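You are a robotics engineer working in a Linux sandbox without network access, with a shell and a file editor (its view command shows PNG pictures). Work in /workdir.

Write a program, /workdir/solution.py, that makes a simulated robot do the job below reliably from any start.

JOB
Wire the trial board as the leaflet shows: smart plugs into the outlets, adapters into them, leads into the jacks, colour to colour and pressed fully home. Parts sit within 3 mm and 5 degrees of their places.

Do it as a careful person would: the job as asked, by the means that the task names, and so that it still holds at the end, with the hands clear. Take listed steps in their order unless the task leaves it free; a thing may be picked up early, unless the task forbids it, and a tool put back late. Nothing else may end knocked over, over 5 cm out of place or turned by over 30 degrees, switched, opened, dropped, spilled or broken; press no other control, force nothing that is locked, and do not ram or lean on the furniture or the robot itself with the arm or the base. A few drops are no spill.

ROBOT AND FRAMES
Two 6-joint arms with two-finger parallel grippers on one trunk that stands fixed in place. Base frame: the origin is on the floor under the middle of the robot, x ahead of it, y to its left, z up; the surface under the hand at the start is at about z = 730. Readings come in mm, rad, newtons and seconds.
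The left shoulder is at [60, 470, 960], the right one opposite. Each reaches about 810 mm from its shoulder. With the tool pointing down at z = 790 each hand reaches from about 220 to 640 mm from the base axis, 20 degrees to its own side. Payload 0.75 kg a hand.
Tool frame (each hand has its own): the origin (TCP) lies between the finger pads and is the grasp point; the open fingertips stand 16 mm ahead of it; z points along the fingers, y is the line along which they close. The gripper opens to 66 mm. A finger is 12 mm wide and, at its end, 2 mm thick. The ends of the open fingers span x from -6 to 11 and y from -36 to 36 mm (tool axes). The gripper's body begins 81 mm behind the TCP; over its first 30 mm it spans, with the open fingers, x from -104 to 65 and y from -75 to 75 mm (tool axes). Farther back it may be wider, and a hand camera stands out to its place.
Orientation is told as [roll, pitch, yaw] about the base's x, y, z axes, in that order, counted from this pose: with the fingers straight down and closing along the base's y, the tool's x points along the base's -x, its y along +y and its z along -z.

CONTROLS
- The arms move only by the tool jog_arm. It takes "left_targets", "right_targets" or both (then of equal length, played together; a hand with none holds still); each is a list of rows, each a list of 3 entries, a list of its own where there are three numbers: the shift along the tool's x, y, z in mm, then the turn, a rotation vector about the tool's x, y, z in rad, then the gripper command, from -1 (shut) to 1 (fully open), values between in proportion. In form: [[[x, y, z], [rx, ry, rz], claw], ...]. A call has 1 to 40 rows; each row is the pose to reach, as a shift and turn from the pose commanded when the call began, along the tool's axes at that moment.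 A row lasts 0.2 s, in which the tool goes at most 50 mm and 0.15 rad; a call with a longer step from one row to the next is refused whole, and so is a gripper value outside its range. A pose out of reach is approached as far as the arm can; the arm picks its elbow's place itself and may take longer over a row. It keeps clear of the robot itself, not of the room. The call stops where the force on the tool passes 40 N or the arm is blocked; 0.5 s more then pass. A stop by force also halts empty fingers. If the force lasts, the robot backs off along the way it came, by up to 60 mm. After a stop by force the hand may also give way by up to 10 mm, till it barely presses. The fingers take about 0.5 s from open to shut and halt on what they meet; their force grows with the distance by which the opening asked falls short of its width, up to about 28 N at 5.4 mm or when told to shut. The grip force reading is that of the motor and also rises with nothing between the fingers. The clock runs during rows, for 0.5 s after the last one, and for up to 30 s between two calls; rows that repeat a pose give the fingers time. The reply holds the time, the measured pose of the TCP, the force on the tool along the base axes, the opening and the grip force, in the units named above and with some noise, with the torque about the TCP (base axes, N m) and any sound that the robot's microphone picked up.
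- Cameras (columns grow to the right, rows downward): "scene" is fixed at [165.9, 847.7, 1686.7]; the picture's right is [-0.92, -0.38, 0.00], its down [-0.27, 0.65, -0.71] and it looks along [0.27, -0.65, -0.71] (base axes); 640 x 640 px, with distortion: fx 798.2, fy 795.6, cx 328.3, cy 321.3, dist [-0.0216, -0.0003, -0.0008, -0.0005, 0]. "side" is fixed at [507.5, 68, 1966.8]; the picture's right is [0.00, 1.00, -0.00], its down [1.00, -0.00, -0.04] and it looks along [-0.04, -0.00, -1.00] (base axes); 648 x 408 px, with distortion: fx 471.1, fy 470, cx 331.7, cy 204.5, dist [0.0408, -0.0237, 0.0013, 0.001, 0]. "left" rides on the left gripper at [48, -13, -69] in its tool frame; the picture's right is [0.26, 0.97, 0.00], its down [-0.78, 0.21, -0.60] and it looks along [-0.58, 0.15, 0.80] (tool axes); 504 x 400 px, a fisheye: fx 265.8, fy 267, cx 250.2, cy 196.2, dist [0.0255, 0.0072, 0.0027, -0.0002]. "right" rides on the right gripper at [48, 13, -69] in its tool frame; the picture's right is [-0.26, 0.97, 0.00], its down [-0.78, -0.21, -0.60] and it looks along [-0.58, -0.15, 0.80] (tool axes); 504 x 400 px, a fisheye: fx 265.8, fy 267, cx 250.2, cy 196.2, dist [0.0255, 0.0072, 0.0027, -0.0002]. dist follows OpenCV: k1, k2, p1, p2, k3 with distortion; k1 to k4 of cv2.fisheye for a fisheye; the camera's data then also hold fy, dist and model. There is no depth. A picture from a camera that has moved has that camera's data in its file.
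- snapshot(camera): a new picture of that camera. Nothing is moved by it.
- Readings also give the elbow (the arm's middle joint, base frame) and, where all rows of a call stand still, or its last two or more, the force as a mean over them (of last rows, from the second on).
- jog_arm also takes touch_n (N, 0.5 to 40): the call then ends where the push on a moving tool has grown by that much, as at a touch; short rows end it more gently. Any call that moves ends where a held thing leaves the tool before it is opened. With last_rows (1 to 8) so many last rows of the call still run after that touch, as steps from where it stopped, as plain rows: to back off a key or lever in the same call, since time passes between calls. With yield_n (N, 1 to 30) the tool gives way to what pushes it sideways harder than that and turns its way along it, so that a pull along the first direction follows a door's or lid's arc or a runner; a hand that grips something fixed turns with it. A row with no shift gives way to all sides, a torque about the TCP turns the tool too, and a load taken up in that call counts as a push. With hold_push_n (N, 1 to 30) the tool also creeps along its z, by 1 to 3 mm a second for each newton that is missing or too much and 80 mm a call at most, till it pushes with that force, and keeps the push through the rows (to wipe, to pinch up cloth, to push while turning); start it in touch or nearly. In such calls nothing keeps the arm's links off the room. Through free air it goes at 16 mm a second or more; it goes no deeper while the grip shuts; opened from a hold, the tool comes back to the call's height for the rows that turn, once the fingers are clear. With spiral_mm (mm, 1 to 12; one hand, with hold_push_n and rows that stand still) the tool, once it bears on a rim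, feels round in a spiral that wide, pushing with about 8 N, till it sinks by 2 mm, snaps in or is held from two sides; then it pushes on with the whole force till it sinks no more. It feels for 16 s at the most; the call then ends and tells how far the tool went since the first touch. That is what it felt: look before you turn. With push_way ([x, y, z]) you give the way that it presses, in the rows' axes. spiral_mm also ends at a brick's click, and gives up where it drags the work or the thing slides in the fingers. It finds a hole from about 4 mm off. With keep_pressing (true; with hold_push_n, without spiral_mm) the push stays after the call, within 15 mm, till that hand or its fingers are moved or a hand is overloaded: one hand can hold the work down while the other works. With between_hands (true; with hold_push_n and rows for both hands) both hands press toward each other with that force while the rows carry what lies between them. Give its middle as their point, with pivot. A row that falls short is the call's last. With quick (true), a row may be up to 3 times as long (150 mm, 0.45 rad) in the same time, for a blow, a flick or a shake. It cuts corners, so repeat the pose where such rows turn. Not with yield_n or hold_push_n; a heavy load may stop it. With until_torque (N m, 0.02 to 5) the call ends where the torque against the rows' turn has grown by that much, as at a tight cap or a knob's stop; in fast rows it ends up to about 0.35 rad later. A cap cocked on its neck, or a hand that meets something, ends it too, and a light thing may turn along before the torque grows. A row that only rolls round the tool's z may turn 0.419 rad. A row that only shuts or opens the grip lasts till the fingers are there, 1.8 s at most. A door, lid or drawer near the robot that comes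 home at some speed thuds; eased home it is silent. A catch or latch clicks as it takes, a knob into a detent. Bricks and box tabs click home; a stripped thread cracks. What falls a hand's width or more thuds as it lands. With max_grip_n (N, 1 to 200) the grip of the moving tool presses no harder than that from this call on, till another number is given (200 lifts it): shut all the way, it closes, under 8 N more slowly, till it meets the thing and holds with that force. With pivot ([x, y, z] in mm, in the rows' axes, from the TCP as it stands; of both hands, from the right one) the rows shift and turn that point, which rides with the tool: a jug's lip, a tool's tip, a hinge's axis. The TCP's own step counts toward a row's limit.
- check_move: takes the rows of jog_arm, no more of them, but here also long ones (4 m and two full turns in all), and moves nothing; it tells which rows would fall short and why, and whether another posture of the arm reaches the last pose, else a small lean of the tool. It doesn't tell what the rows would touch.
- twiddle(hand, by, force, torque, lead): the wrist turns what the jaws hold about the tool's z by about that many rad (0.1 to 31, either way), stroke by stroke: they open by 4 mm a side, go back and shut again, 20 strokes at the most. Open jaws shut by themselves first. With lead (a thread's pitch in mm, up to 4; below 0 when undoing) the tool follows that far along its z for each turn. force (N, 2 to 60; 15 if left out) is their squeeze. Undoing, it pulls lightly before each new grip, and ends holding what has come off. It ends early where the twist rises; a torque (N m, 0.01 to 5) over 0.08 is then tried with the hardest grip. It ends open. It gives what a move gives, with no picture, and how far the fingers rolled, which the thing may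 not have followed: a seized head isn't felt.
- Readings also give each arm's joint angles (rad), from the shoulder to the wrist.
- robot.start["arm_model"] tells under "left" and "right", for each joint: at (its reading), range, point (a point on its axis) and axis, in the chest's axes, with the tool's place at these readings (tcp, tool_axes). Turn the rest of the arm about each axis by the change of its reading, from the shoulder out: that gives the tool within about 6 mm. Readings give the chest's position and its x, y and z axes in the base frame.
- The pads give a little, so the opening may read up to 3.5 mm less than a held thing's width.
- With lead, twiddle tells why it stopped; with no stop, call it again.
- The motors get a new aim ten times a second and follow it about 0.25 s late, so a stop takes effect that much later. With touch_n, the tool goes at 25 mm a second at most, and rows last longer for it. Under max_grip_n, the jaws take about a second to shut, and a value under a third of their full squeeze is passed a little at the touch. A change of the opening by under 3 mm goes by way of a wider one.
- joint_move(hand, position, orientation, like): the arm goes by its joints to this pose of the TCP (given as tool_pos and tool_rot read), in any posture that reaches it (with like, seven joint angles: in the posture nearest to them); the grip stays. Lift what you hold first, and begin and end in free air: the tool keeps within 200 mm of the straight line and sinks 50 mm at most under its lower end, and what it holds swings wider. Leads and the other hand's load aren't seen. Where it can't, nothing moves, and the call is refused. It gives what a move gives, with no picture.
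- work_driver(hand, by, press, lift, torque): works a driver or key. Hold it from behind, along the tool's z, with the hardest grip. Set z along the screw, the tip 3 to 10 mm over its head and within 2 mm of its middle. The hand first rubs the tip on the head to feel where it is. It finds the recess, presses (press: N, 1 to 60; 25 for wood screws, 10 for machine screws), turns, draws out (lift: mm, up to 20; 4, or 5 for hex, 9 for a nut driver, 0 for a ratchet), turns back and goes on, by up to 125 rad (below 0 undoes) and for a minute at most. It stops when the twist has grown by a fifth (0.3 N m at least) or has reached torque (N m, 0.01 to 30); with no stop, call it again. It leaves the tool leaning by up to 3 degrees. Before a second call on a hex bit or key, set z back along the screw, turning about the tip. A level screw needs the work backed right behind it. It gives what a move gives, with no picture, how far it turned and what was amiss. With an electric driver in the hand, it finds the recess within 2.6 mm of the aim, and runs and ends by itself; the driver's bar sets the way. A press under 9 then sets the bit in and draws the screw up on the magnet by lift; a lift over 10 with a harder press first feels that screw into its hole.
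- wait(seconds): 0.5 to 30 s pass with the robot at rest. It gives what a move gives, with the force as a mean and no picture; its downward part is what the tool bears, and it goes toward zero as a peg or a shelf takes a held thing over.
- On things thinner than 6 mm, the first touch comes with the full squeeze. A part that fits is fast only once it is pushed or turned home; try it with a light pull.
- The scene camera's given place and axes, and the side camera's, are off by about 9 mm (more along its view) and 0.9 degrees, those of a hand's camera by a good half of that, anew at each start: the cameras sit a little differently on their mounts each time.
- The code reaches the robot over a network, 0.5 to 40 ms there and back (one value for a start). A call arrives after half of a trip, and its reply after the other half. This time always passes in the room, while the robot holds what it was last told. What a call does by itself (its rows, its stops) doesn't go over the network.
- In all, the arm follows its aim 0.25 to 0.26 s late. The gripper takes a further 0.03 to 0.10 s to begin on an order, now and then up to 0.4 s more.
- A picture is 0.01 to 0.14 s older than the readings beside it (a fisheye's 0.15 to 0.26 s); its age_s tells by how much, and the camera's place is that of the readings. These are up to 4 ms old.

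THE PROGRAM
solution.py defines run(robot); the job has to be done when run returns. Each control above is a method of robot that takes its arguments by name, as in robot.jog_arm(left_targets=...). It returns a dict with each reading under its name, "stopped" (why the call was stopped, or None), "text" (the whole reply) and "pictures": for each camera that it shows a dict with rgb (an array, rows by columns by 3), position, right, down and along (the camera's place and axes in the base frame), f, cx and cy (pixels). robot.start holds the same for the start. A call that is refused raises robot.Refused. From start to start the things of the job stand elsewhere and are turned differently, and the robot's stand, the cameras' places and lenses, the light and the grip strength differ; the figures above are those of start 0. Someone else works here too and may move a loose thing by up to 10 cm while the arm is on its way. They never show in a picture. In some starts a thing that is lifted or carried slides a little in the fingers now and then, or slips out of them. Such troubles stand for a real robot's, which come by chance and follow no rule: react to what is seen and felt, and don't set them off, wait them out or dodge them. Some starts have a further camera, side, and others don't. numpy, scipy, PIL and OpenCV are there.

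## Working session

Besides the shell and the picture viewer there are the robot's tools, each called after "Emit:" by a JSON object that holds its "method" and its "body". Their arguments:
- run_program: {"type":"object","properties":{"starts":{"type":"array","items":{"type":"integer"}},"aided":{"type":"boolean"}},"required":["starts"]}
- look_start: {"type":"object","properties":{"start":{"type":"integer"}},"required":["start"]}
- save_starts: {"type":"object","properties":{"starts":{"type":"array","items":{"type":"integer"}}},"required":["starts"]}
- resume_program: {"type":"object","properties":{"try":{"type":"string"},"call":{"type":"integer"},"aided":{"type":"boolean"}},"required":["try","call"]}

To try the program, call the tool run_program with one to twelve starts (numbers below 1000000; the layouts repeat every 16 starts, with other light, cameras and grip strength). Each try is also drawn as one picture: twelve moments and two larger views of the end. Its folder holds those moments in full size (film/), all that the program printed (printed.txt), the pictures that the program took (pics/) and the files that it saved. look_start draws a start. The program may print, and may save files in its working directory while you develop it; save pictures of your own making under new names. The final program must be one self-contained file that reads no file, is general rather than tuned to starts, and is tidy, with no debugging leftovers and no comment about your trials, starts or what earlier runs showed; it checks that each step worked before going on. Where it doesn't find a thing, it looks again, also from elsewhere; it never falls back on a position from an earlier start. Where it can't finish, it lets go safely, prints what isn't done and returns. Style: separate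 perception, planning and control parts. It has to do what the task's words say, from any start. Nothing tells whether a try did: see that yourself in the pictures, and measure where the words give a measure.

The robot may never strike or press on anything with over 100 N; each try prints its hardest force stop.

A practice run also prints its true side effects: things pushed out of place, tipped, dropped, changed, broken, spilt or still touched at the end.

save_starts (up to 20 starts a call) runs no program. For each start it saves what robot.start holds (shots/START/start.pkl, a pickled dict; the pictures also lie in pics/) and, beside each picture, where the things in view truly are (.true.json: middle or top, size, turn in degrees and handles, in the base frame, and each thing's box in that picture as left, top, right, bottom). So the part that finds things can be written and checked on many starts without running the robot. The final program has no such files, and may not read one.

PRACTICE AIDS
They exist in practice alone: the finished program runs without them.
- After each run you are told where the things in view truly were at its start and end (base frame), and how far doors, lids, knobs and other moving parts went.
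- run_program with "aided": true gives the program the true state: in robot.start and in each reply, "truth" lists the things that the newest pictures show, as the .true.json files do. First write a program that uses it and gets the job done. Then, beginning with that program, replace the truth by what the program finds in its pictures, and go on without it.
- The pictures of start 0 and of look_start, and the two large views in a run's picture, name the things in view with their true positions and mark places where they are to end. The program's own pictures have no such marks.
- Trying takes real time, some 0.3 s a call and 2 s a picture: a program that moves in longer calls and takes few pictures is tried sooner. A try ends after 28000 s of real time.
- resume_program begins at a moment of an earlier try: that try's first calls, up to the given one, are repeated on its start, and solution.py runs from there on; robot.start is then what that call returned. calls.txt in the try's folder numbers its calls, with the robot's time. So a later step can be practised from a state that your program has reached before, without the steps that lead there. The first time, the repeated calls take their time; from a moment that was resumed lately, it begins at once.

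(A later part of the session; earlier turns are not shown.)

```bash
cd /workdir; ls; ls src dev runs; wc -l src/*.py dev/*.py
```

```text
dev
pics
runs
shots
solution.py
src
start0
v
dev:
ba0.py
ba1.py
boardviews.pkl
boardviews2.pkl
c1.py
c2.py
c3.py
e1.py
e2.py
e3.py
geom.py
lib.py
mont.py
rec.py
refine.py
t1.py
t2.py
xbase.py
zoom.py

runs:
002_start9
003_start0
004_start0
005_start11
005_start14
005_start5
005_start9

src:
a_geometry.py
b_shapes.py
d_vision.py
f_kinematics.py
k_arm.py
  142 src/a_geometry.py
  142 src/b_shapes.py
  264 src/d_vision.py
   59 src/f_kinematics.py
  118 src/k_arm.py
   35 dev/ba0.py
   22 dev/ba1.py
   31 dev/c1.py
    8 dev/c2.py
   31 dev/c3.py
   22 dev/e1.py
   43 dev/e2.py
   29 dev/e3.py
   40 dev/geom.py
   16 dev/lib.py
   13 dev/mont.py
   13 dev/rec.py
   44 dev/refine.py
   21 dev/t1.py
   12 dev/t2.py
   39 dev/xbase.py
   15 dev/zoom.py
 1159 total
```

```bash
cd /workdir; cat src/a_geometry.py src/b_shapes.py
```

```text
import numpy as np
import cv2
from scipy.spatial import ConvexHull
from scipy.spatial.transform import Rotation

# =============================================================================
# Geometry (mm, rad; poses are 4x4 matrices)
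# =============================================================================

DEG = np.pi / 180
EX, EY, EZ = np.eye(3)
TOOL_DOWN = np.diag([-1.0, 1.0, -1.0])


def pose(rot=None, pos=(0, 0, 0)):
    T = np.eye(4)
    if rot is not None:
        T[:3, :3] = rot
    T[:3, 3] = pos
    return T


def shift(x=0.0, y=0.0, z=0.0):
    return pose(None, (x, y, z))


def rot_exp(vector):
    return cv2.Rodrigues(np.asarray(vector, float))[0]


def rot_log(rot):
    return Rotation.from_matrix(rot).as_rotvec()


def turn(axis, angle):
    return pose(rot_exp(axis * angle))


def inv(T):
    return pose(T[:3, :3].T, -T[:3, :3].T @ T[:3, 3])


def apply(T, points):
    return np.asarray(points, float) @ T[:3, :3].T + T[:3, 3]


def twist_pose(twist):
    """Pose from [shift, rotation vector]."""
    return pose(rot_exp(twist[3:]), twist[:3])


def pose_twist(T):
    return np.r_[T[:3, 3], rot_log(T[:3, :3])]


def heading(T):
    return np.arctan2(T[1, 0], T[0, 0])


def wrap(angle):
    return (angle + np.pi) % (2 * np.pi) - np.pi


def norm(v):
    return np.linalg.norm(v, axis=-1)


def unit(v):
    return v / np.maximum(norm(v), 1e-12)[..., None]


def blend(A, B, share):
    """Pose that lies the given share of the way from A to B."""
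    return A @ twist_pose(share * pose_twist(inv(A) @ B))


def separation(A, B):
    """Distance and angle between two poses."""
    twist = pose_twist(inv(A) @ B)
    return norm(twist[:3]), norm(twist[3:])


class Lens:
    """Maps points in a camera's own axes to pixels and back."""

    def __init__(self, picture):
        self.focal = np.array([picture["f"], picture.get("fy", picture["f"])], float)
        self.centre = np.array([picture["cx"], picture["cy"]], float)
        self.dist = np.asarray(picture.get("dist", np.zeros(5)), float)
        self.fisheye = picture.get("model") == "fisheye"
        self.height, self.width = picture["rgb"].shape[:2]

    def project(self, points):
        x, y, z = points[..., 0], points[..., 1], points[..., 2]
        k = self.dist
        if self.fisheye:
            r = np.maximum(np.hypot(x, y), 1e-9)
            angle = np.arctan2(r, z)
            a2 = np.minimum(angle * angle, 2.5)
            gain = angle * (1 + a2 * (k[0] + a2 * (k[1] + a2 * (k[2] + a2 * k[3])))) / r
            u, v = x * gain, y * gain
        else:
            z = np.maximum(z, 1e-3)
            x, y = x / z, y / z
            r2 = np.minimum(x * x + y * y, 1.5)
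            gain = 1 + r2 * (k[0] + r2 * (k[1] + r2 * k[4]))
            u = x * gain + 2 * k[2] * x * y + k[3] * (r2 + 2 * x * x)
            v = y * gain + 2 * k[3] * x * y + k[2] * (r2 + 2 * y * y)
        return np.stack([u, v], -1) * self.focal + self.centre

    def rays(self, pixels):
        goal = (np.asarray(pixels, float) - self.centre) / self.focal
        guess = goal.copy()
        for _ in range(8):
            r = np.maximum(norm(guess), 1e-9)[..., None]
            if self.fisheye:
                ray = np.concatenate([guess / r * np.sin(r), np.cos(r)], -1)
            else:
                ray = np.concatenate([guess, np.ones_like(r)], -1)
            guess = guess + goal - (self.project(ray) - self.centre) / self.focal
        return unit(ray)

    def coarse_rays(self):
        """Rays through every fourth pixel."""
        u, v = np.meshgrid(np.arange(1.5, self.width, 4), np.arange(1.5, self.height, 4))
        return self.rays(np.stack([u, v], -1))

    def contains(self, pixels, margin=0):
        u, v = pixels[..., 0], pixels[..., 1]
        return (u >= margin) & (u <= self.width - 1 - margin) & (v >= margin) & (v <= self.height - 1 - margin)


def told_camera_pose(picture):
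    axes = np.column_stack([picture["right"], picture["down"], picture["along"]])
    return pose(Rotation.from_matrix(axes).as_matrix(), picture["position"])


def read_tool_pose(reply, hand):
    rot = Rotation.from_euler("xyz", reply[hand + "_tool_rot"]).as_matrix()
    return pose(rot @ TOOL_DOWN, reply[hand + "_tool_pos"])


# =============================================================================
# Shapes: every thing is a set of convex solids with a material each
# =============================================================================

COLOURS = ("blue", "red", "green")

# Colour of a face that is turned upward, as a multiple of the table's grey.
LOOKS = {
    "table": (1.0, 1.0, 1.0), "white": (1.4, 1.4, 1.35), "grey": (1.1, 1.1, 1.14),
    "slate": (0.5, 0.5, 0.54), "black": (0.2, 0.2, 0.2), "hole": (0.1, 0.1, 0.1),
    "finger": (0.3, 0.3, 0.3), "metal": (0.9, 0.9, 0.9), "wood": (1.3, 1.05, 0.75),
    "brown": (0.52, 0.39, 0.31), "red": (1.1, 0.22, 0.2), "green": (0.3, 0.72, 0.3),
    "blue": (0.28, 0.48, 1.0), "button": (1.0, 1.04, 1.1),
}
MATERIALS = list(LOOKS)
LOOK_TABLE = np.array([LOOKS[m] for m in MATERIALS])
# Materials that can be told from the table by a single pixel.
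TELLING = COLOURS + ("white", "black", "hole", "wood", "brown")


class Solid:
    """Convex hull of some corners; 'lines' are the edges worth matching in a picture."""

    def __init__(self, corners, material, lines=(), decal=False):
        self.corners = np.asarray(corners, float)
        self.material = MATERIALS.index(material)
        self.lines = list(lines)
        self.decal = decal
        planes = ConvexHull(self.corners).equations
        self.planes = planes[np.sort(np.unique(np.round(planes, 4) + 0.0, axis=0, return_index=True)[1])]


def loft(first, second, material, rims=(0, 1), sides=True, decal=False):
    """Solid between two outlines of equally many points."""
    lines = list(zip(first, second)) if sides else []
    for rim in rims:
        outline = (first, second)[rim]
        lines += list(zip(outline, np.roll(outline, 1, 0)))
    return Solid(np.r_[first, second], material, lines, decal)


def rectangle(xs, ys, z, radius=0.0):
    points = []
    for k, (x, y) in enumerate(((xs[1] - radius, ys[1] - radius), (xs[0] + radius, ys[1] - radius),
                                (xs[0] + radius, ys[0] + radius), (xs[1] - radius, ys[0] + radius))):
        for angle in (k + np.linspace(0, 1, 4 if radius else 1)) * np.pi / 2:
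            points.append((x + radius * np.cos(angle), y + radius * np.sin(angle), z))
    return np.array(points)


def circle(x, y, z, radius, count=10):
    """Outline of a circle that stands square to the x axis."""
    angles = np.arange(count) * 2 * np.pi / count
    return np.column_stack([np.full(count, x), y + radius * np.cos(angles), z + radius * np.sin(angles)])


def span(middle, half):
    return middle - half, middle + half


def block(xs, ys, zs, material, radius=0.0, rims=(0, 1), sides=True):
    return loft(rectangle(xs, ys, zs[0], radius), rectangle(xs, ys, zs[1], radius), material, rims, sides)


def decal(xs, ys, z, material, radius=0.0):
    return loft(rectangle(xs, ys, z - 0.1, radius), rectangle(xs, ys, z + 0.05, radius), material, (1,), False, True)


class Shape:
    """A rigid thing: casts rays and offers sample points along its edges."""

    def __init__(self, solids, spacing=2.0):
        self.solids = solids
        self.planes = np.concatenate([s.planes for s in solids]).astype(np.float32)
        counts = [len(s.planes) for s in solids]
        self.first_plane = np.r_[0, np.cumsum(counts)[:-1]]
        self.plane_owner = np.repeat(np.arange(len(solids)), counts)
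        self.materials = np.array([s.material for s in solids])
        self.corners = np.concatenate([s.corners for s in solids])
        self.low, self.high = self.corners.min(0), self.corners.max(0)
        self.middle = (self.low + self.high) / 2
        self.radius = norm(self.corners - self.middle).max()
        points, steps, owners = [np.zeros((0, 3))], [np.zeros((0, 3))], []
        for index, solid in enumerate(solids):
            for start, end in solid.lines:
                start, end = np.asarray(start, float), np.asarray(end, float)
                count = max(1, int(round(norm(end - start) / spacing)))
                points.append(start + (np.arange(count)[:, None] + 0.5) / count * (end - start))
                steps.append(np.tile((end - start) / count, (count, 1)))
                owners += [index] * count
        self.edge_points, self.edge_steps = np.concatenate(points), np.concatenate(steps)
        self.edge_owner = np.array(owners, int)
        self._skin = None

    def skin(self):
        """Sample points on the outer faces: places, normals, areas and materials."""
        if self._skin is None:
            random = np.random.default_rng(1)
            parts = []
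            for solid in self.solids:
                if MATERIALS[solid.material] not in TELLING:
                    continue
                hull = ConvexHull(solid.corners)
                triangles = solid.corners[hull.simplices]
                areas = norm(np.cross(triangles[:, 1] - triangles[:, 0], triangles[:, 2] - triangles[:, 0]))
                count = int(np.clip(hull.area ** 0.5 * 1.2, 8, 110))
                chosen = np.searchsorted(np.cumsum(areas) / areas.sum(), (np.arange(count) + 0.5) / count)
                places = (random.dirichlet((1, 1, 1), count)[:, :, None] * triangles[chosen]).sum(1)
                normals = hull.equations[chosen, :3]
                bare = self.clearance(places + 0.02 * normals) > 0
                parts.append((places[bare], normals[bare], np.full(bare.sum(), hull.area / count),
                              np.full(bare.sum(), solid.material)))
            self._skin = [np.concatenate(column) for column in zip(*parts)]
        return self._skin

    def cast(self, origin, rays):
        """For each ray: distance (inf for a miss), the solid that it meets and the normal there."""
        depth = np.full(len(rays), np.inf)
        solid = np.zeros(len(rays), int)
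        normal = np.zeros((len(rays), 3))
        to_middle = self.middle - origin
        near = np.flatnonzero(to_middle @ to_middle - np.maximum(rays @ to_middle, 0) ** 2 < self.radius ** 2)
        if len(near):
            slope = self.planes[:, :3] @ rays[near].T.astype(np.float32)
            slope[np.abs(slope) < 1e-9] = 1e-9
            at = -(self.planes[:, :3] @ origin.astype(np.float32) + self.planes[:, 3])[:, None] / slope
            entries = np.where(slope < 0, at, -np.inf)
            enter = np.maximum.reduceat(entries, self.first_plane)
            leave = np.minimum.reduceat(np.where(slope > 0, at, np.inf), self.first_plane)
            enter[(enter > leave) | (enter <= 0)] = np.inf
            solid[near] = first = enter.argmin(0)
            depth[near] = enter.min(0)
            entries[self.plane_owner[:, None] != first] = -np.inf
            normal[near] = self.planes[entries.argmax(0), :3]
        return depth, solid, normal

    def clearance(self, points):
        """Lower bound of each point's distance from the shape; below zero inside it."""
        heights = self.planes[:, :3] @ points.T.astype(np.float32) + self.planes[:, 3:]
        return np.maximum.reduceat(heights, self.first_plane).min(0)
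```

```bash
cd /workdir; cat src/d_vision.py src/f_kinematics.py src/k_arm.py
```

```text
# =============================================================================
# Perception: matching shapes to pictures
# =============================================================================

TABLE_Z = 730.0
UNKNOWN = MATERIALS.index("table")
LOOK_SPREAD = np.array([0.42, 0.09, 0.09])


def look_features(rgb):
    """Log brightness and two chromas of colours that are given relative to the table's grey."""
    total = rgb.sum(-1) + 0.15
    return np.stack([np.log(total / 3.15), (rgb[..., 0] - rgb[..., 1]) / total,
                     (rgb[..., 2] - (rgb[..., 0] + rgb[..., 1]) / 2) / total], -1)


class Photo:
    """A picture with its colours scaled so that the table reads (1, 1, 1)."""

    def __init__(self, picture):
        self.lens = Lens(picture)
        rgb = np.asarray(picture["rgb"], np.float32)
        some = cv2.blur(rgb, (5, 5))[::4, ::4].reshape(-1, 3)
        level = some.mean(1)
        plain = (some.max(1) - some.min(1) < 0.22 * level) & (level > 0.5 * np.percentile(level, 85))
        grey = np.median(some[plain], 0) if plain.sum() > 50 else np.full(3, np.median(level))
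        self.grey = np.maximum(grey, 10)
        self.ceiling = 255 / self.grey
        self.rgb = cv2.GaussianBlur(rgb / self.grey, (0, 0), 0.6)
        self.hidden = np.zeros(rgb.shape[:2], bool)
        self._evidence = None

    def evidence(self):
        """For each material and pixel, from -1 to 1: how much the pixel speaks for that material."""
        if self._evidence is None:
            def ramp(value, low, high):
                return np.clip((value - low) / (high - low), 0, 1)

            r, g, b = np.moveaxis(self.rgb, -1, 0)
            top = self.rgb.max(-1) + 0.06
            level = self.rgb.mean(-1)
            shares = {"red": ramp((r - np.maximum(g, b)) / top, 0.3, 0.45),
                      "green": ramp((g - np.maximum(r, b)) / top, 0.12, 0.26),
                      "blue": ramp((b - np.maximum(r, g)) / top, 0.15, 0.28)}
            coloured = np.max(list(shares.values()), 0)
            warm = ramp((r - b) / top, 0.08, 0.2) * (1 - coloured)
            plain = 1 - np.maximum(coloured, warm)
            maps = {colour: 2 * share - 1 for colour, share in shares.items()}
            maps["white"] = 0.5 * (plain * (ramp(level, 0.3, 0.55) + ramp(level, 1.08, 1.25)) - 1)
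            maps["black"] = 0.5 * (2 * (1 - coloured) * (1 - 0.5 * warm) * ramp(level, 0.5, 0.3) - 1)
            maps["hole"] = 2 * ramp(level, 0.7, 0.3) - 1
            maps["wood"] = 0.2 * (2 * warm * ramp(level, 0.25, 0.4) - 1)
            maps["brown"] = 0.3 * (2 * warm * ramp(level, 0.85, 0.65) - 1)
            self._evidence = np.zeros((len(MATERIALS),) + level.shape, np.float32)
            for name, value in maps.items():
                self._evidence[MATERIALS.index(name)] = value * ~self.hidden
        return self._evidence

    def hide(self, camera, bodies):
        """Marks the pixels that these bodies cover as telling nothing."""
        rays = self.lens.coarse_rays()
        depth = cast_scene(bodies, camera[:3, 3], rays.reshape(-1, 3) @ camera[:3, :3].T)[0]
        covered = cv2.dilate(np.isfinite(depth).reshape(rays.shape[:2]).astype(np.uint8), np.ones((2, 2)))
        self.hidden |= cv2.resize(covered, self.hidden.shape[::-1], interpolation=cv2.INTER_NEAREST) > 0
        self._evidence = None

    def sample(self, pixels):
        pixels = np.asarray(pixels, np.float32)
        flat = pixels.reshape(len(pixels), -1, 2)
        colours = cv2.remap(self.rgb, flat[..., 0], flat[..., 1], cv2.INTER_CUBIC, borderMode=cv2.BORDER_REPLICATE)
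        return np.maximum(colours, 0).reshape(pixels.shape[:-1] + (3,))

    def expected(self, material, upward):
        shade = 0.68 + 0.32 * np.clip(upward, -0.5, 1)
        return look_features(np.minimum(LOOK_TABLE[material] * shade[..., None], self.ceiling))


def cast_scene(bodies, origin, rays):
    """First hit of each ray among (shape, pose) bodies: distance, body, solid, material, normal's z."""
    count = len(rays)
    depth, body, solid = np.full(count, np.inf), np.full(count, -1), np.zeros(count, int)
    material, upward = np.full(count, UNKNOWN), np.ones(count)
    for index, (shape, T) in enumerate(bodies):
        d, s, n = shape.cast(apply(inv(T), origin), rays @ T[:3, :3])
        hit = d < depth
        depth[hit], body[hit], solid[hit] = d[hit], index, s[hit]
        material[hit], upward[hit] = shape.materials[s[hit]], n[hit] @ T[2, :3]
    return depth, body, solid, material, upward


class Outline:
    """The edge points of one body that a picture should show, with the looks on either side of them."""

    def __init__(self, photo, camera, bodies, index):
        shape, T = bodies[index]
        self.photo = photo
        lens = photo.lens
        view = inv(camera) @ T
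        points = apply(view, shape.edge_points)
        steps = shape.edge_steps @ view[:3, :3].T
        pixels = lens.project(points)
        length = norm(lens.project(points + steps) - pixels)
        stride = np.clip(np.floor(2.0 / np.maximum(length, 1e-3)), 1, 4)
        keep = np.flatnonzero(lens.contains(pixels, 5) & (points[:, 2] > 0.3 * norm(points))
                              & (length > 0.1) & (np.arange(len(points)) % stride == 0))
        ray = unit(points[keep])
        across = unit(np.cross(steps[keep], ray)) / lens.focal[0]
        offsets = np.array([-2.2, -0.4, 0.4, 2.2])
        rays = unit(ray + offsets[:, None, None] * across).reshape(-1, 3) @ camera[:3, :3].T
        depth, body, solid, material, upward = (a.reshape(4, -1) for a in cast_scene(bodies, camera[:3, 3], rays))
        looks = photo.expected(material, upward)
        own = (body[1:3] == index) & (solid[1:3] == shape.edge_owner[keep])
        in_sight = own.any(0) & (depth[1:3].max(0) > 0.995 * norm(points[keep]) - 0.5)
        contrast = norm((looks[2] - looks[1]) / LOOK_SPREAD)
        crowding = np.maximum(norm((looks[0] - looks[1]) / LOOK_SPREAD), norm((looks[3] - looks[2]) / LOOK_SPREAD))
        finger = material == MATERIALS.index("finger")
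        masked = finger.any(0) & (shape.materials[0] != MATERIALS.index("finger"))
        good = in_sight & (contrast > 0.55) & (crowding < 0.6 * contrast) & ~masked
        keep = keep[good]
        self.points, self.steps = shape.edge_points[keep], shape.edge_steps[keep]
        self.sample_index = keep
        self.looks = looks[1:3, good]
        self.known = material[1:3, good] != UNKNOWN
        self.materials = material[1:3, good]
        self.upward = upward[1:3, good]
        crease = (material[1] == material[2])[good]
        self.weight = np.minimum(length[keep] * stride[keep] / 3, 1) * np.where(crease, 0.25, 1)
        self.weight *= np.clip(contrast[good] / 2, 0.3, 1)

    def __len__(self):
        return len(self.points)

    def search(self, view, reach):
        """Scores each place across each edge, up to 'reach' pixels off, as being that edge."""
        lens = self.photo.lens
        pixels = lens.project(apply(view, self.points))
        along = unit(lens.project(apply(view, self.points + 0.01 * self.steps)) - pixels)
        self.origin, self.normal = pixels, np.column_stack([along[:, 1], -along[:, 0]])
        offsets = np.arange(-reach - 2, reach + 2.01, 0.5)
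        places = pixels[:, None] + offsets[:, None] * self.normal[:, None]
        colours = (self.photo.sample(places - 0.7 * along[:, None]) + self.photo.sample(places + 0.7 * along[:, None])) / 2
        slope = norm(colours[:, 5:-3] - colours[:, 3:-5])
        sides = look_features(colours[:, :-8]), look_features(colours[:, 8:])
        score = np.ones_like(slope)
        for seen, wanted, known in zip(sides, self.looks, self.known):
            misfit = (((seen - wanted[:, None]) / LOOK_SPREAD) ** 2).sum(-1)
            score *= np.maximum(1 / (1 + misfit / 6) ** 2, np.where(known, 0.0, 0.4)[:, None])
        change = (sides[1] - sides[0]) / LOOK_SPREAD
        wanted = ((self.looks[1] - self.looks[0]) / LOOK_SPREAD)[:, None]
        agreement = (change * unit(wanted)).sum(-1)
        score *= np.clip(agreement / np.clip(0.4 * norm(wanted), 0.3, 2.0), 0, 1)
        before, here, after = slope[:, :-2], slope[:, 1:-1], slope[:, 2:]
        peak = (here >= before) & (here > after) & lens.contains(places[:, 5:-5], 2)
        self.offsets = offsets[5:-5] + np.clip(0.25 * (after - before) / np.maximum(2 * here - before - after, 1e-6), -0.25, 0.25)
        self.scores = score[:, 1:-1] * peak * np.clip(here / np.maximum(slope.max(1, keepdims=True), 1e-6) * 3, 0, 1)

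    def linearise(self, view):
        """How far each edge has moved across itself since the search, and its change with the body's twist."""
        lens = self.photo.lens
        points = apply(view, self.points)
        pixels = lens.project(points)
        moved = ((pixels - self.origin) * self.normal).sum(1)
        pull = np.column_stack([((lens.project(points + 0.01 * axis) - pixels) * self.normal).sum(1) / 0.01
                                for axis in view[:3, :3].T])
        return moved, np.column_stack([pull, np.cross(self.points, pull)])

    def match(self, moved, width):
        """Soft choice of the edge found near each expected one: the gap to it and the trust in it."""
        gaps = self.offsets - moved[:, None]
        trust = self.scores / (1 + (gaps / width) ** 2) ** 2
        best = trust.argmax(1)[:, None]
        return np.take_along_axis(gaps, best, 1)[:, 0], np.take_along_axis(trust, best, 1)[:, 0]


def support(photo, camera, shape, poses):
    """For many poses of a shape: the evidence for it, and its area, both in pixels."""
    points, normals, areas, materials = shape.skin()
    evidence, lens = photo.evidence(), photo.lens
    scores, sizes = [], []
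    for first in range(0, len(poses), 500):
        views = (inv(camera) @ poses[first:first + 500]).astype(np.float32)
        turned = views[:, :3, :3].transpose(0, 2, 1)
        places = points.astype(np.float32) @ turned + views[:, None, :3, 3]
        facing = -((normals.astype(np.float32) @ turned) * places).sum(-1)
        pixels = lens.project(places)
        inside = lens.contains(pixels) & (places[..., 2] > 0)
        size = np.maximum(facing, 0) * inside * areas * lens.focal[0] ** 2 / np.maximum(norm(places), 20) ** 3
        u, v = np.moveaxis(np.rint(np.where(inside[..., None], pixels, 0)).astype(int), -1, 0)
        scores.append((size * evidence[materials, v, u]).sum(1))
        sizes.append(size.sum(1))
    return np.concatenate(scores), np.concatenate(sizes)


def twist_poses(twists):
    poses = np.tile(np.eye(4), (len(twists), 1, 1))
    poses[:, :3, :3], poses[:, :3, 3] = Rotation.from_rotvec(twists[:, 3:]).as_matrix(), twists[:, :3]
    return poses


def spread(shifts, turns):
    """Covariance of a twist, from its deviations in mm and degrees."""
    return np.diag(np.r_[np.broadcast_to(shifts, 3), np.broadcast_to(turns, 3) * DEG] ** 2)


def adjoint(T):
    """Carries a twist from the axes of T to the axes that T is given in."""
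    A = np.zeros((6, 6))
    A[:3, :3] = A[3:, 3:] = T[:3, :3]
    A[:3, 3:] = np.cross(T[:3, 3], T[:3, :3].T).T
    return A


def carry_spread(covariance, source, target):
    """Covariance of a twist in the axes of 'source', restated in the axes of 'target'."""
    A = adjoint(inv(target) @ source)
    return A @ covariance @ A.T


def coarse_fit(photo, camera, shape, guess, covariance, draws=600, rounds=6):
    """Random search around a guess for the pose with the most evidence."""
    random = np.random.default_rng(2)
    root = np.linalg.cholesky(covariance + 1e-12 * np.eye(6))
    mean, scatter = np.zeros(6), 1.5 * np.eye(6)
    for _ in range(rounds):
        draw = mean + random.standard_normal((draws, 6)) @ np.linalg.cholesky(scatter).T
        score, size = support(photo, camera, shape, guess @ twist_poses(draw @ root.T))
        best = draw[np.argsort(0.004 * size.mean() * (draw ** 2).sum(1) - score)[:max(12, draws // 25)]]
        mean, scatter = best.mean(0), np.cov(best.T) + 0.08 * scatter
    return guess @ twist_pose(root @ mean)


class Fit:
    """Pose of one body that puts its edges on those of a picture, given a guess and its covariance."""

    EDGE_ERROR = 0.8

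    def __init__(self, photo, camera, bodies, index, covariance, start=None, reaches=(9, 4, 3)):
        shape, guess = bodies[index]
        bodies = list(bodies)
        prior = np.linalg.inv(covariance)
        T = guess if start is None else start
        self.quality, self.count, self.information = 0.0, 0.0, np.zeros((6, 6))
        for reach in reaches:
            bodies[index] = (shape, T)
            self.outline = outline = Outline(photo, camera, bodies, index)
            if len(outline) < 8:
                break
            outline.search(inv(camera) @ T, reach)
            for width in np.array([0.6, 0.45, 0.3, 0.25]) * reach:
                moved, slopes = outline.linearise(inv(camera) @ T)
                gaps, trust = outline.match(moved, width)
                weight = outline.weight * trust / self.EDGE_ERROR ** 2
                self.information = slopes.T @ (weight[:, None] * slopes)
                pull = slopes.T @ (weight * gaps) - prior @ pose_twist(inv(guess) @ T)
                T = T @ twist_pose(np.linalg.solve(self.information + prior, pull))
            trust = outline.match(outline.linearise(inv(camera) @ T)[0], 2.0)[1]
            self.count = outline.weight.sum()
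            self.quality = (outline.weight * np.minimum(trust / 0.3, 1)).sum() / self.count
        self.pose = T
        self.covariance = np.linalg.inv(self.information + prior)
        offset = pose_twist(inv(guess) @ T)
        self.surprise = offset @ prior @ offset


# =============================================================================
# Planning: arm kinematics
# =============================================================================

class Linkage:
    """Forward and inverse kinematics of one arm, from the robot's own description."""

    def __init__(self, start, hand):
        model = start["arm_model"][hand]
        self.joints = [i for i, (low, high) in enumerate(model["range"]) if high > low]
        chest = np.asarray(start["chest position"], float)
        self.home = np.asarray(model["at"], float)[self.joints]
        self.limits = np.asarray(model["range"], float)[self.joints]
        self.points = np.asarray(model["point"], float)[self.joints] + chest
        self.axes = unit(np.asarray(model["axis"], float)[self.joints])
        tool_axes = Rotation.from_matrix(np.array(model["tool_axes"], float).T).as_matrix()
        self.tool = pose(tool_axes, np.asarray(model["tcp"], float) + chest)
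        self.shoulder = self.points[1]
        self.upper_arm = norm(self.points[2] - self.points[1])
        self.forearm = norm(self.points[4] - self.points[2])
        self.wrist_to_tool = norm(self.tool[:3, 3] - self.points[4])

    def chain(self, angles):
        """Tool pose, and each joint's point and axis."""
        T = np.eye(4)
        points, axes = np.empty((6, 3)), np.empty((6, 3))
        for i, change in enumerate(angles - self.home):
            points[i], axes[i] = apply(T, self.points[i]), T[:3, :3] @ self.axes[i]
            rot = rot_exp(self.axes[i] * change)
            T = T @ pose(rot, self.points[i] - rot @ self.points[i])
        return T @ self.tool, points, axes

    def forward(self, angles):
        return self.chain(angles)[0]

    def jacobian(self, angles):
        """Tool pose, and its shift and turn along the base axes for each joint."""
        T, points, axes = self.chain(angles)
        return T, np.vstack([np.cross(axes, T[:3, 3] - points).T, axes.T])

    def solve(self, goal, angles):
        """Joint angles for a pose, on the branch of the given ones, or None."""
        if self.spare_reach(goal) <= 0:
            return None
        angles = np.array(angles, float)
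        for _ in range(60):
            T, J = self.jacobian(angles)
            error = np.r_[goal[:3, 3] - T[:3, 3], rot_log(goal[:3, :3] @ T[:3, :3].T)]
            if norm(error[:3]) < 0.005 and norm(error[3:]) < 1e-5:
                return angles
            step = np.linalg.lstsq(J, error, rcond=None)[0]
            angles += step * min(1.0, 0.25 / np.abs(step).max())
        return None

    def spare_reach(self, goal):
        wrist = goal[:3, 3] - self.wrist_to_tool * goal[:3, 2]
        return self.upper_arm + self.forearm - norm(wrist - self.shoulder)


# =============================================================================
# Control: one soft arm, in the coordinates of its own readings
# =============================================================================

class Trouble(Exception):
    """A step did not work out; the caller decides whether to try again."""


class Arm:
    """Moves the read pose of one hand to goals.

    Friction makes every joint trail its command by an amount that depends on the way it last went.
    The commands lead by that amount, which is learnt anew from every move.
    """

    ROW_SHIFT, ROW_TURN = 45.0, 0.14
    STILL = 0.0004

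    def __init__(self, robot, hand):
        self.robot, self.hand = robot, hand
        self.linkage = Linkage(robot.start, hand)
        self.claw = 1.0
        self.learnt = np.zeros((2, 6))
        self.take(robot.start)
        self.command = self.linkage.forward(self.angles + self.lead(self.angles).mean(0))

    def take(self, reply):
        hand = self.hand
        self.pose = read_tool_pose(reply, hand)
        self.all_angles = list(reply[hand + "_joint angles"])
        self.angles = self.angles_at(self.pose, np.array(self.all_angles)[self.linkage.joints])
        self.force = np.array(reply.get(hand + "_mean force", reply[hand + "_force"]), float)
        self.gap = reply[hand + "_finger_gap"]
        self.text = reply["text"]

    def angles_at(self, T, near):
        angles = self.linkage.solve(T, near)
        return np.array(near, float) if angles is None else angles

    def usual_lead(self, angles):
        """Command minus reading of each joint while it goes down (row 0) and up (row 1)."""
        wrist = self.linkage.chain(angles)[1][4]
        stretch = norm((wrist - self.linkage.shoulder)[:2]) / 500
        return np.array([[-0.002, -0.046 * stretch, -0.014, -0.003, -0.004, -0.003],
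                         [0.002, -0.006 * stretch, 0.004, 0.003, 0.004, 0.003]])

    def lead(self, angles):
        return self.usual_lead(angles) + self.learnt

    def rebase(self):
        """Makes the commanded pose known again; the hand has to be in free air."""
        goal = self.linkage.forward(self.angles + self.lead(self.angles).mean(0))
        orientation = Rotation.from_matrix(goal[:3, :3] @ TOOL_DOWN).as_euler("xyz")
        try:
            self.take(self.robot.joint_move(hand=self.hand, position=goal[:3, 3].tolist(),
                                            orientation=orientation.tolist(), like=self.all_angles))
            self.command = goal
        except self.robot.Refused:
            pass

    def send(self, commands, **options):
        """Plays commanded poses; returns False where the robot stopped or fell short."""
        rows, last = [], self.command
        for command in commands:
            distance, angle = separation(last, command)
            count = int(max(distance / self.ROW_SHIFT, angle / self.ROW_TURN)) + 1
            rows += [blend(last, command, (i + 1) / count) for i in range(count)]
            last = command
        for first in range(0, len(rows), 40):
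            batch = rows[first:first + 40]
            twists = [pose_twist(inv(self.command) @ row) for row in batch]
            targets = [[t[:3].tolist(), t[3:].tolist(), self.claw] for t in twists]
            reply = self.robot.jog_arm(**{self.hand + "_targets": targets}, **options)
            self.take(reply)
            self.command = batch[-1]
            if reply["stopped"] or "out of reach" in reply["text"]:
                self.command = self.linkage.forward(self.angles + self.lead(self.angles).mean(0))
                return False
        return True

    def move(self, goals, step=30.0, learn=True):
        """Goes through the goals on straight lines, 'step' mm to a row."""
        commanded = self.angles_at(self.command, self.angles)
        way = np.zeros(6, int)
        commands, angles, last = [], self.angles, self.pose
        for goal in goals:
            distance, angle = separation(last, goal)
            count = int(max(distance / step, angle / min(0.11, step / 150))) + 1
            for i in range(count):
                ahead = self.linkage.solve(blend(last, goal, (i + 1) / count), angles)
                if ahead is None:
                    raise Trouble("a pose is out of the %s arm's reach" % self.hand)
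                moving = np.abs(ahead - angles) > self.STILL
                way = np.where(moving, np.sign(ahead - angles), way).astype(int)
                lead = self.lead(ahead)
                commanded = np.where(moving, ahead + np.where(way > 0, lead[1], lead[0]), commanded)
                angles = np.where(moving, ahead, angles)
                commands.append(self.linkage.forward(commanded))
            last = goal
        if not self.send(commands + commands[-1:]):
            raise Trouble("the %s arm was stopped" % self.hand)
        if learn:
            surprise = commanded - self.angles - self.usual_lead(self.angles)
            self.learnt = np.where([way < 0, way > 0], np.clip(surprise, -0.03, 0.03), self.learnt)

    def settle(self, goal, within=1.0, tries=4):
        """Repeats a short move until the reading is at the goal."""
        for _ in range(tries):
            distance, angle = separation(self.pose, goal)
            if distance < within and angle < within * DEG:
                break
            self.move([goal])

    def grip(self, claw, **options):
        self.claw = float(np.clip(claw, -1, 1))
        self.send([self.command] * 2, **options)
```

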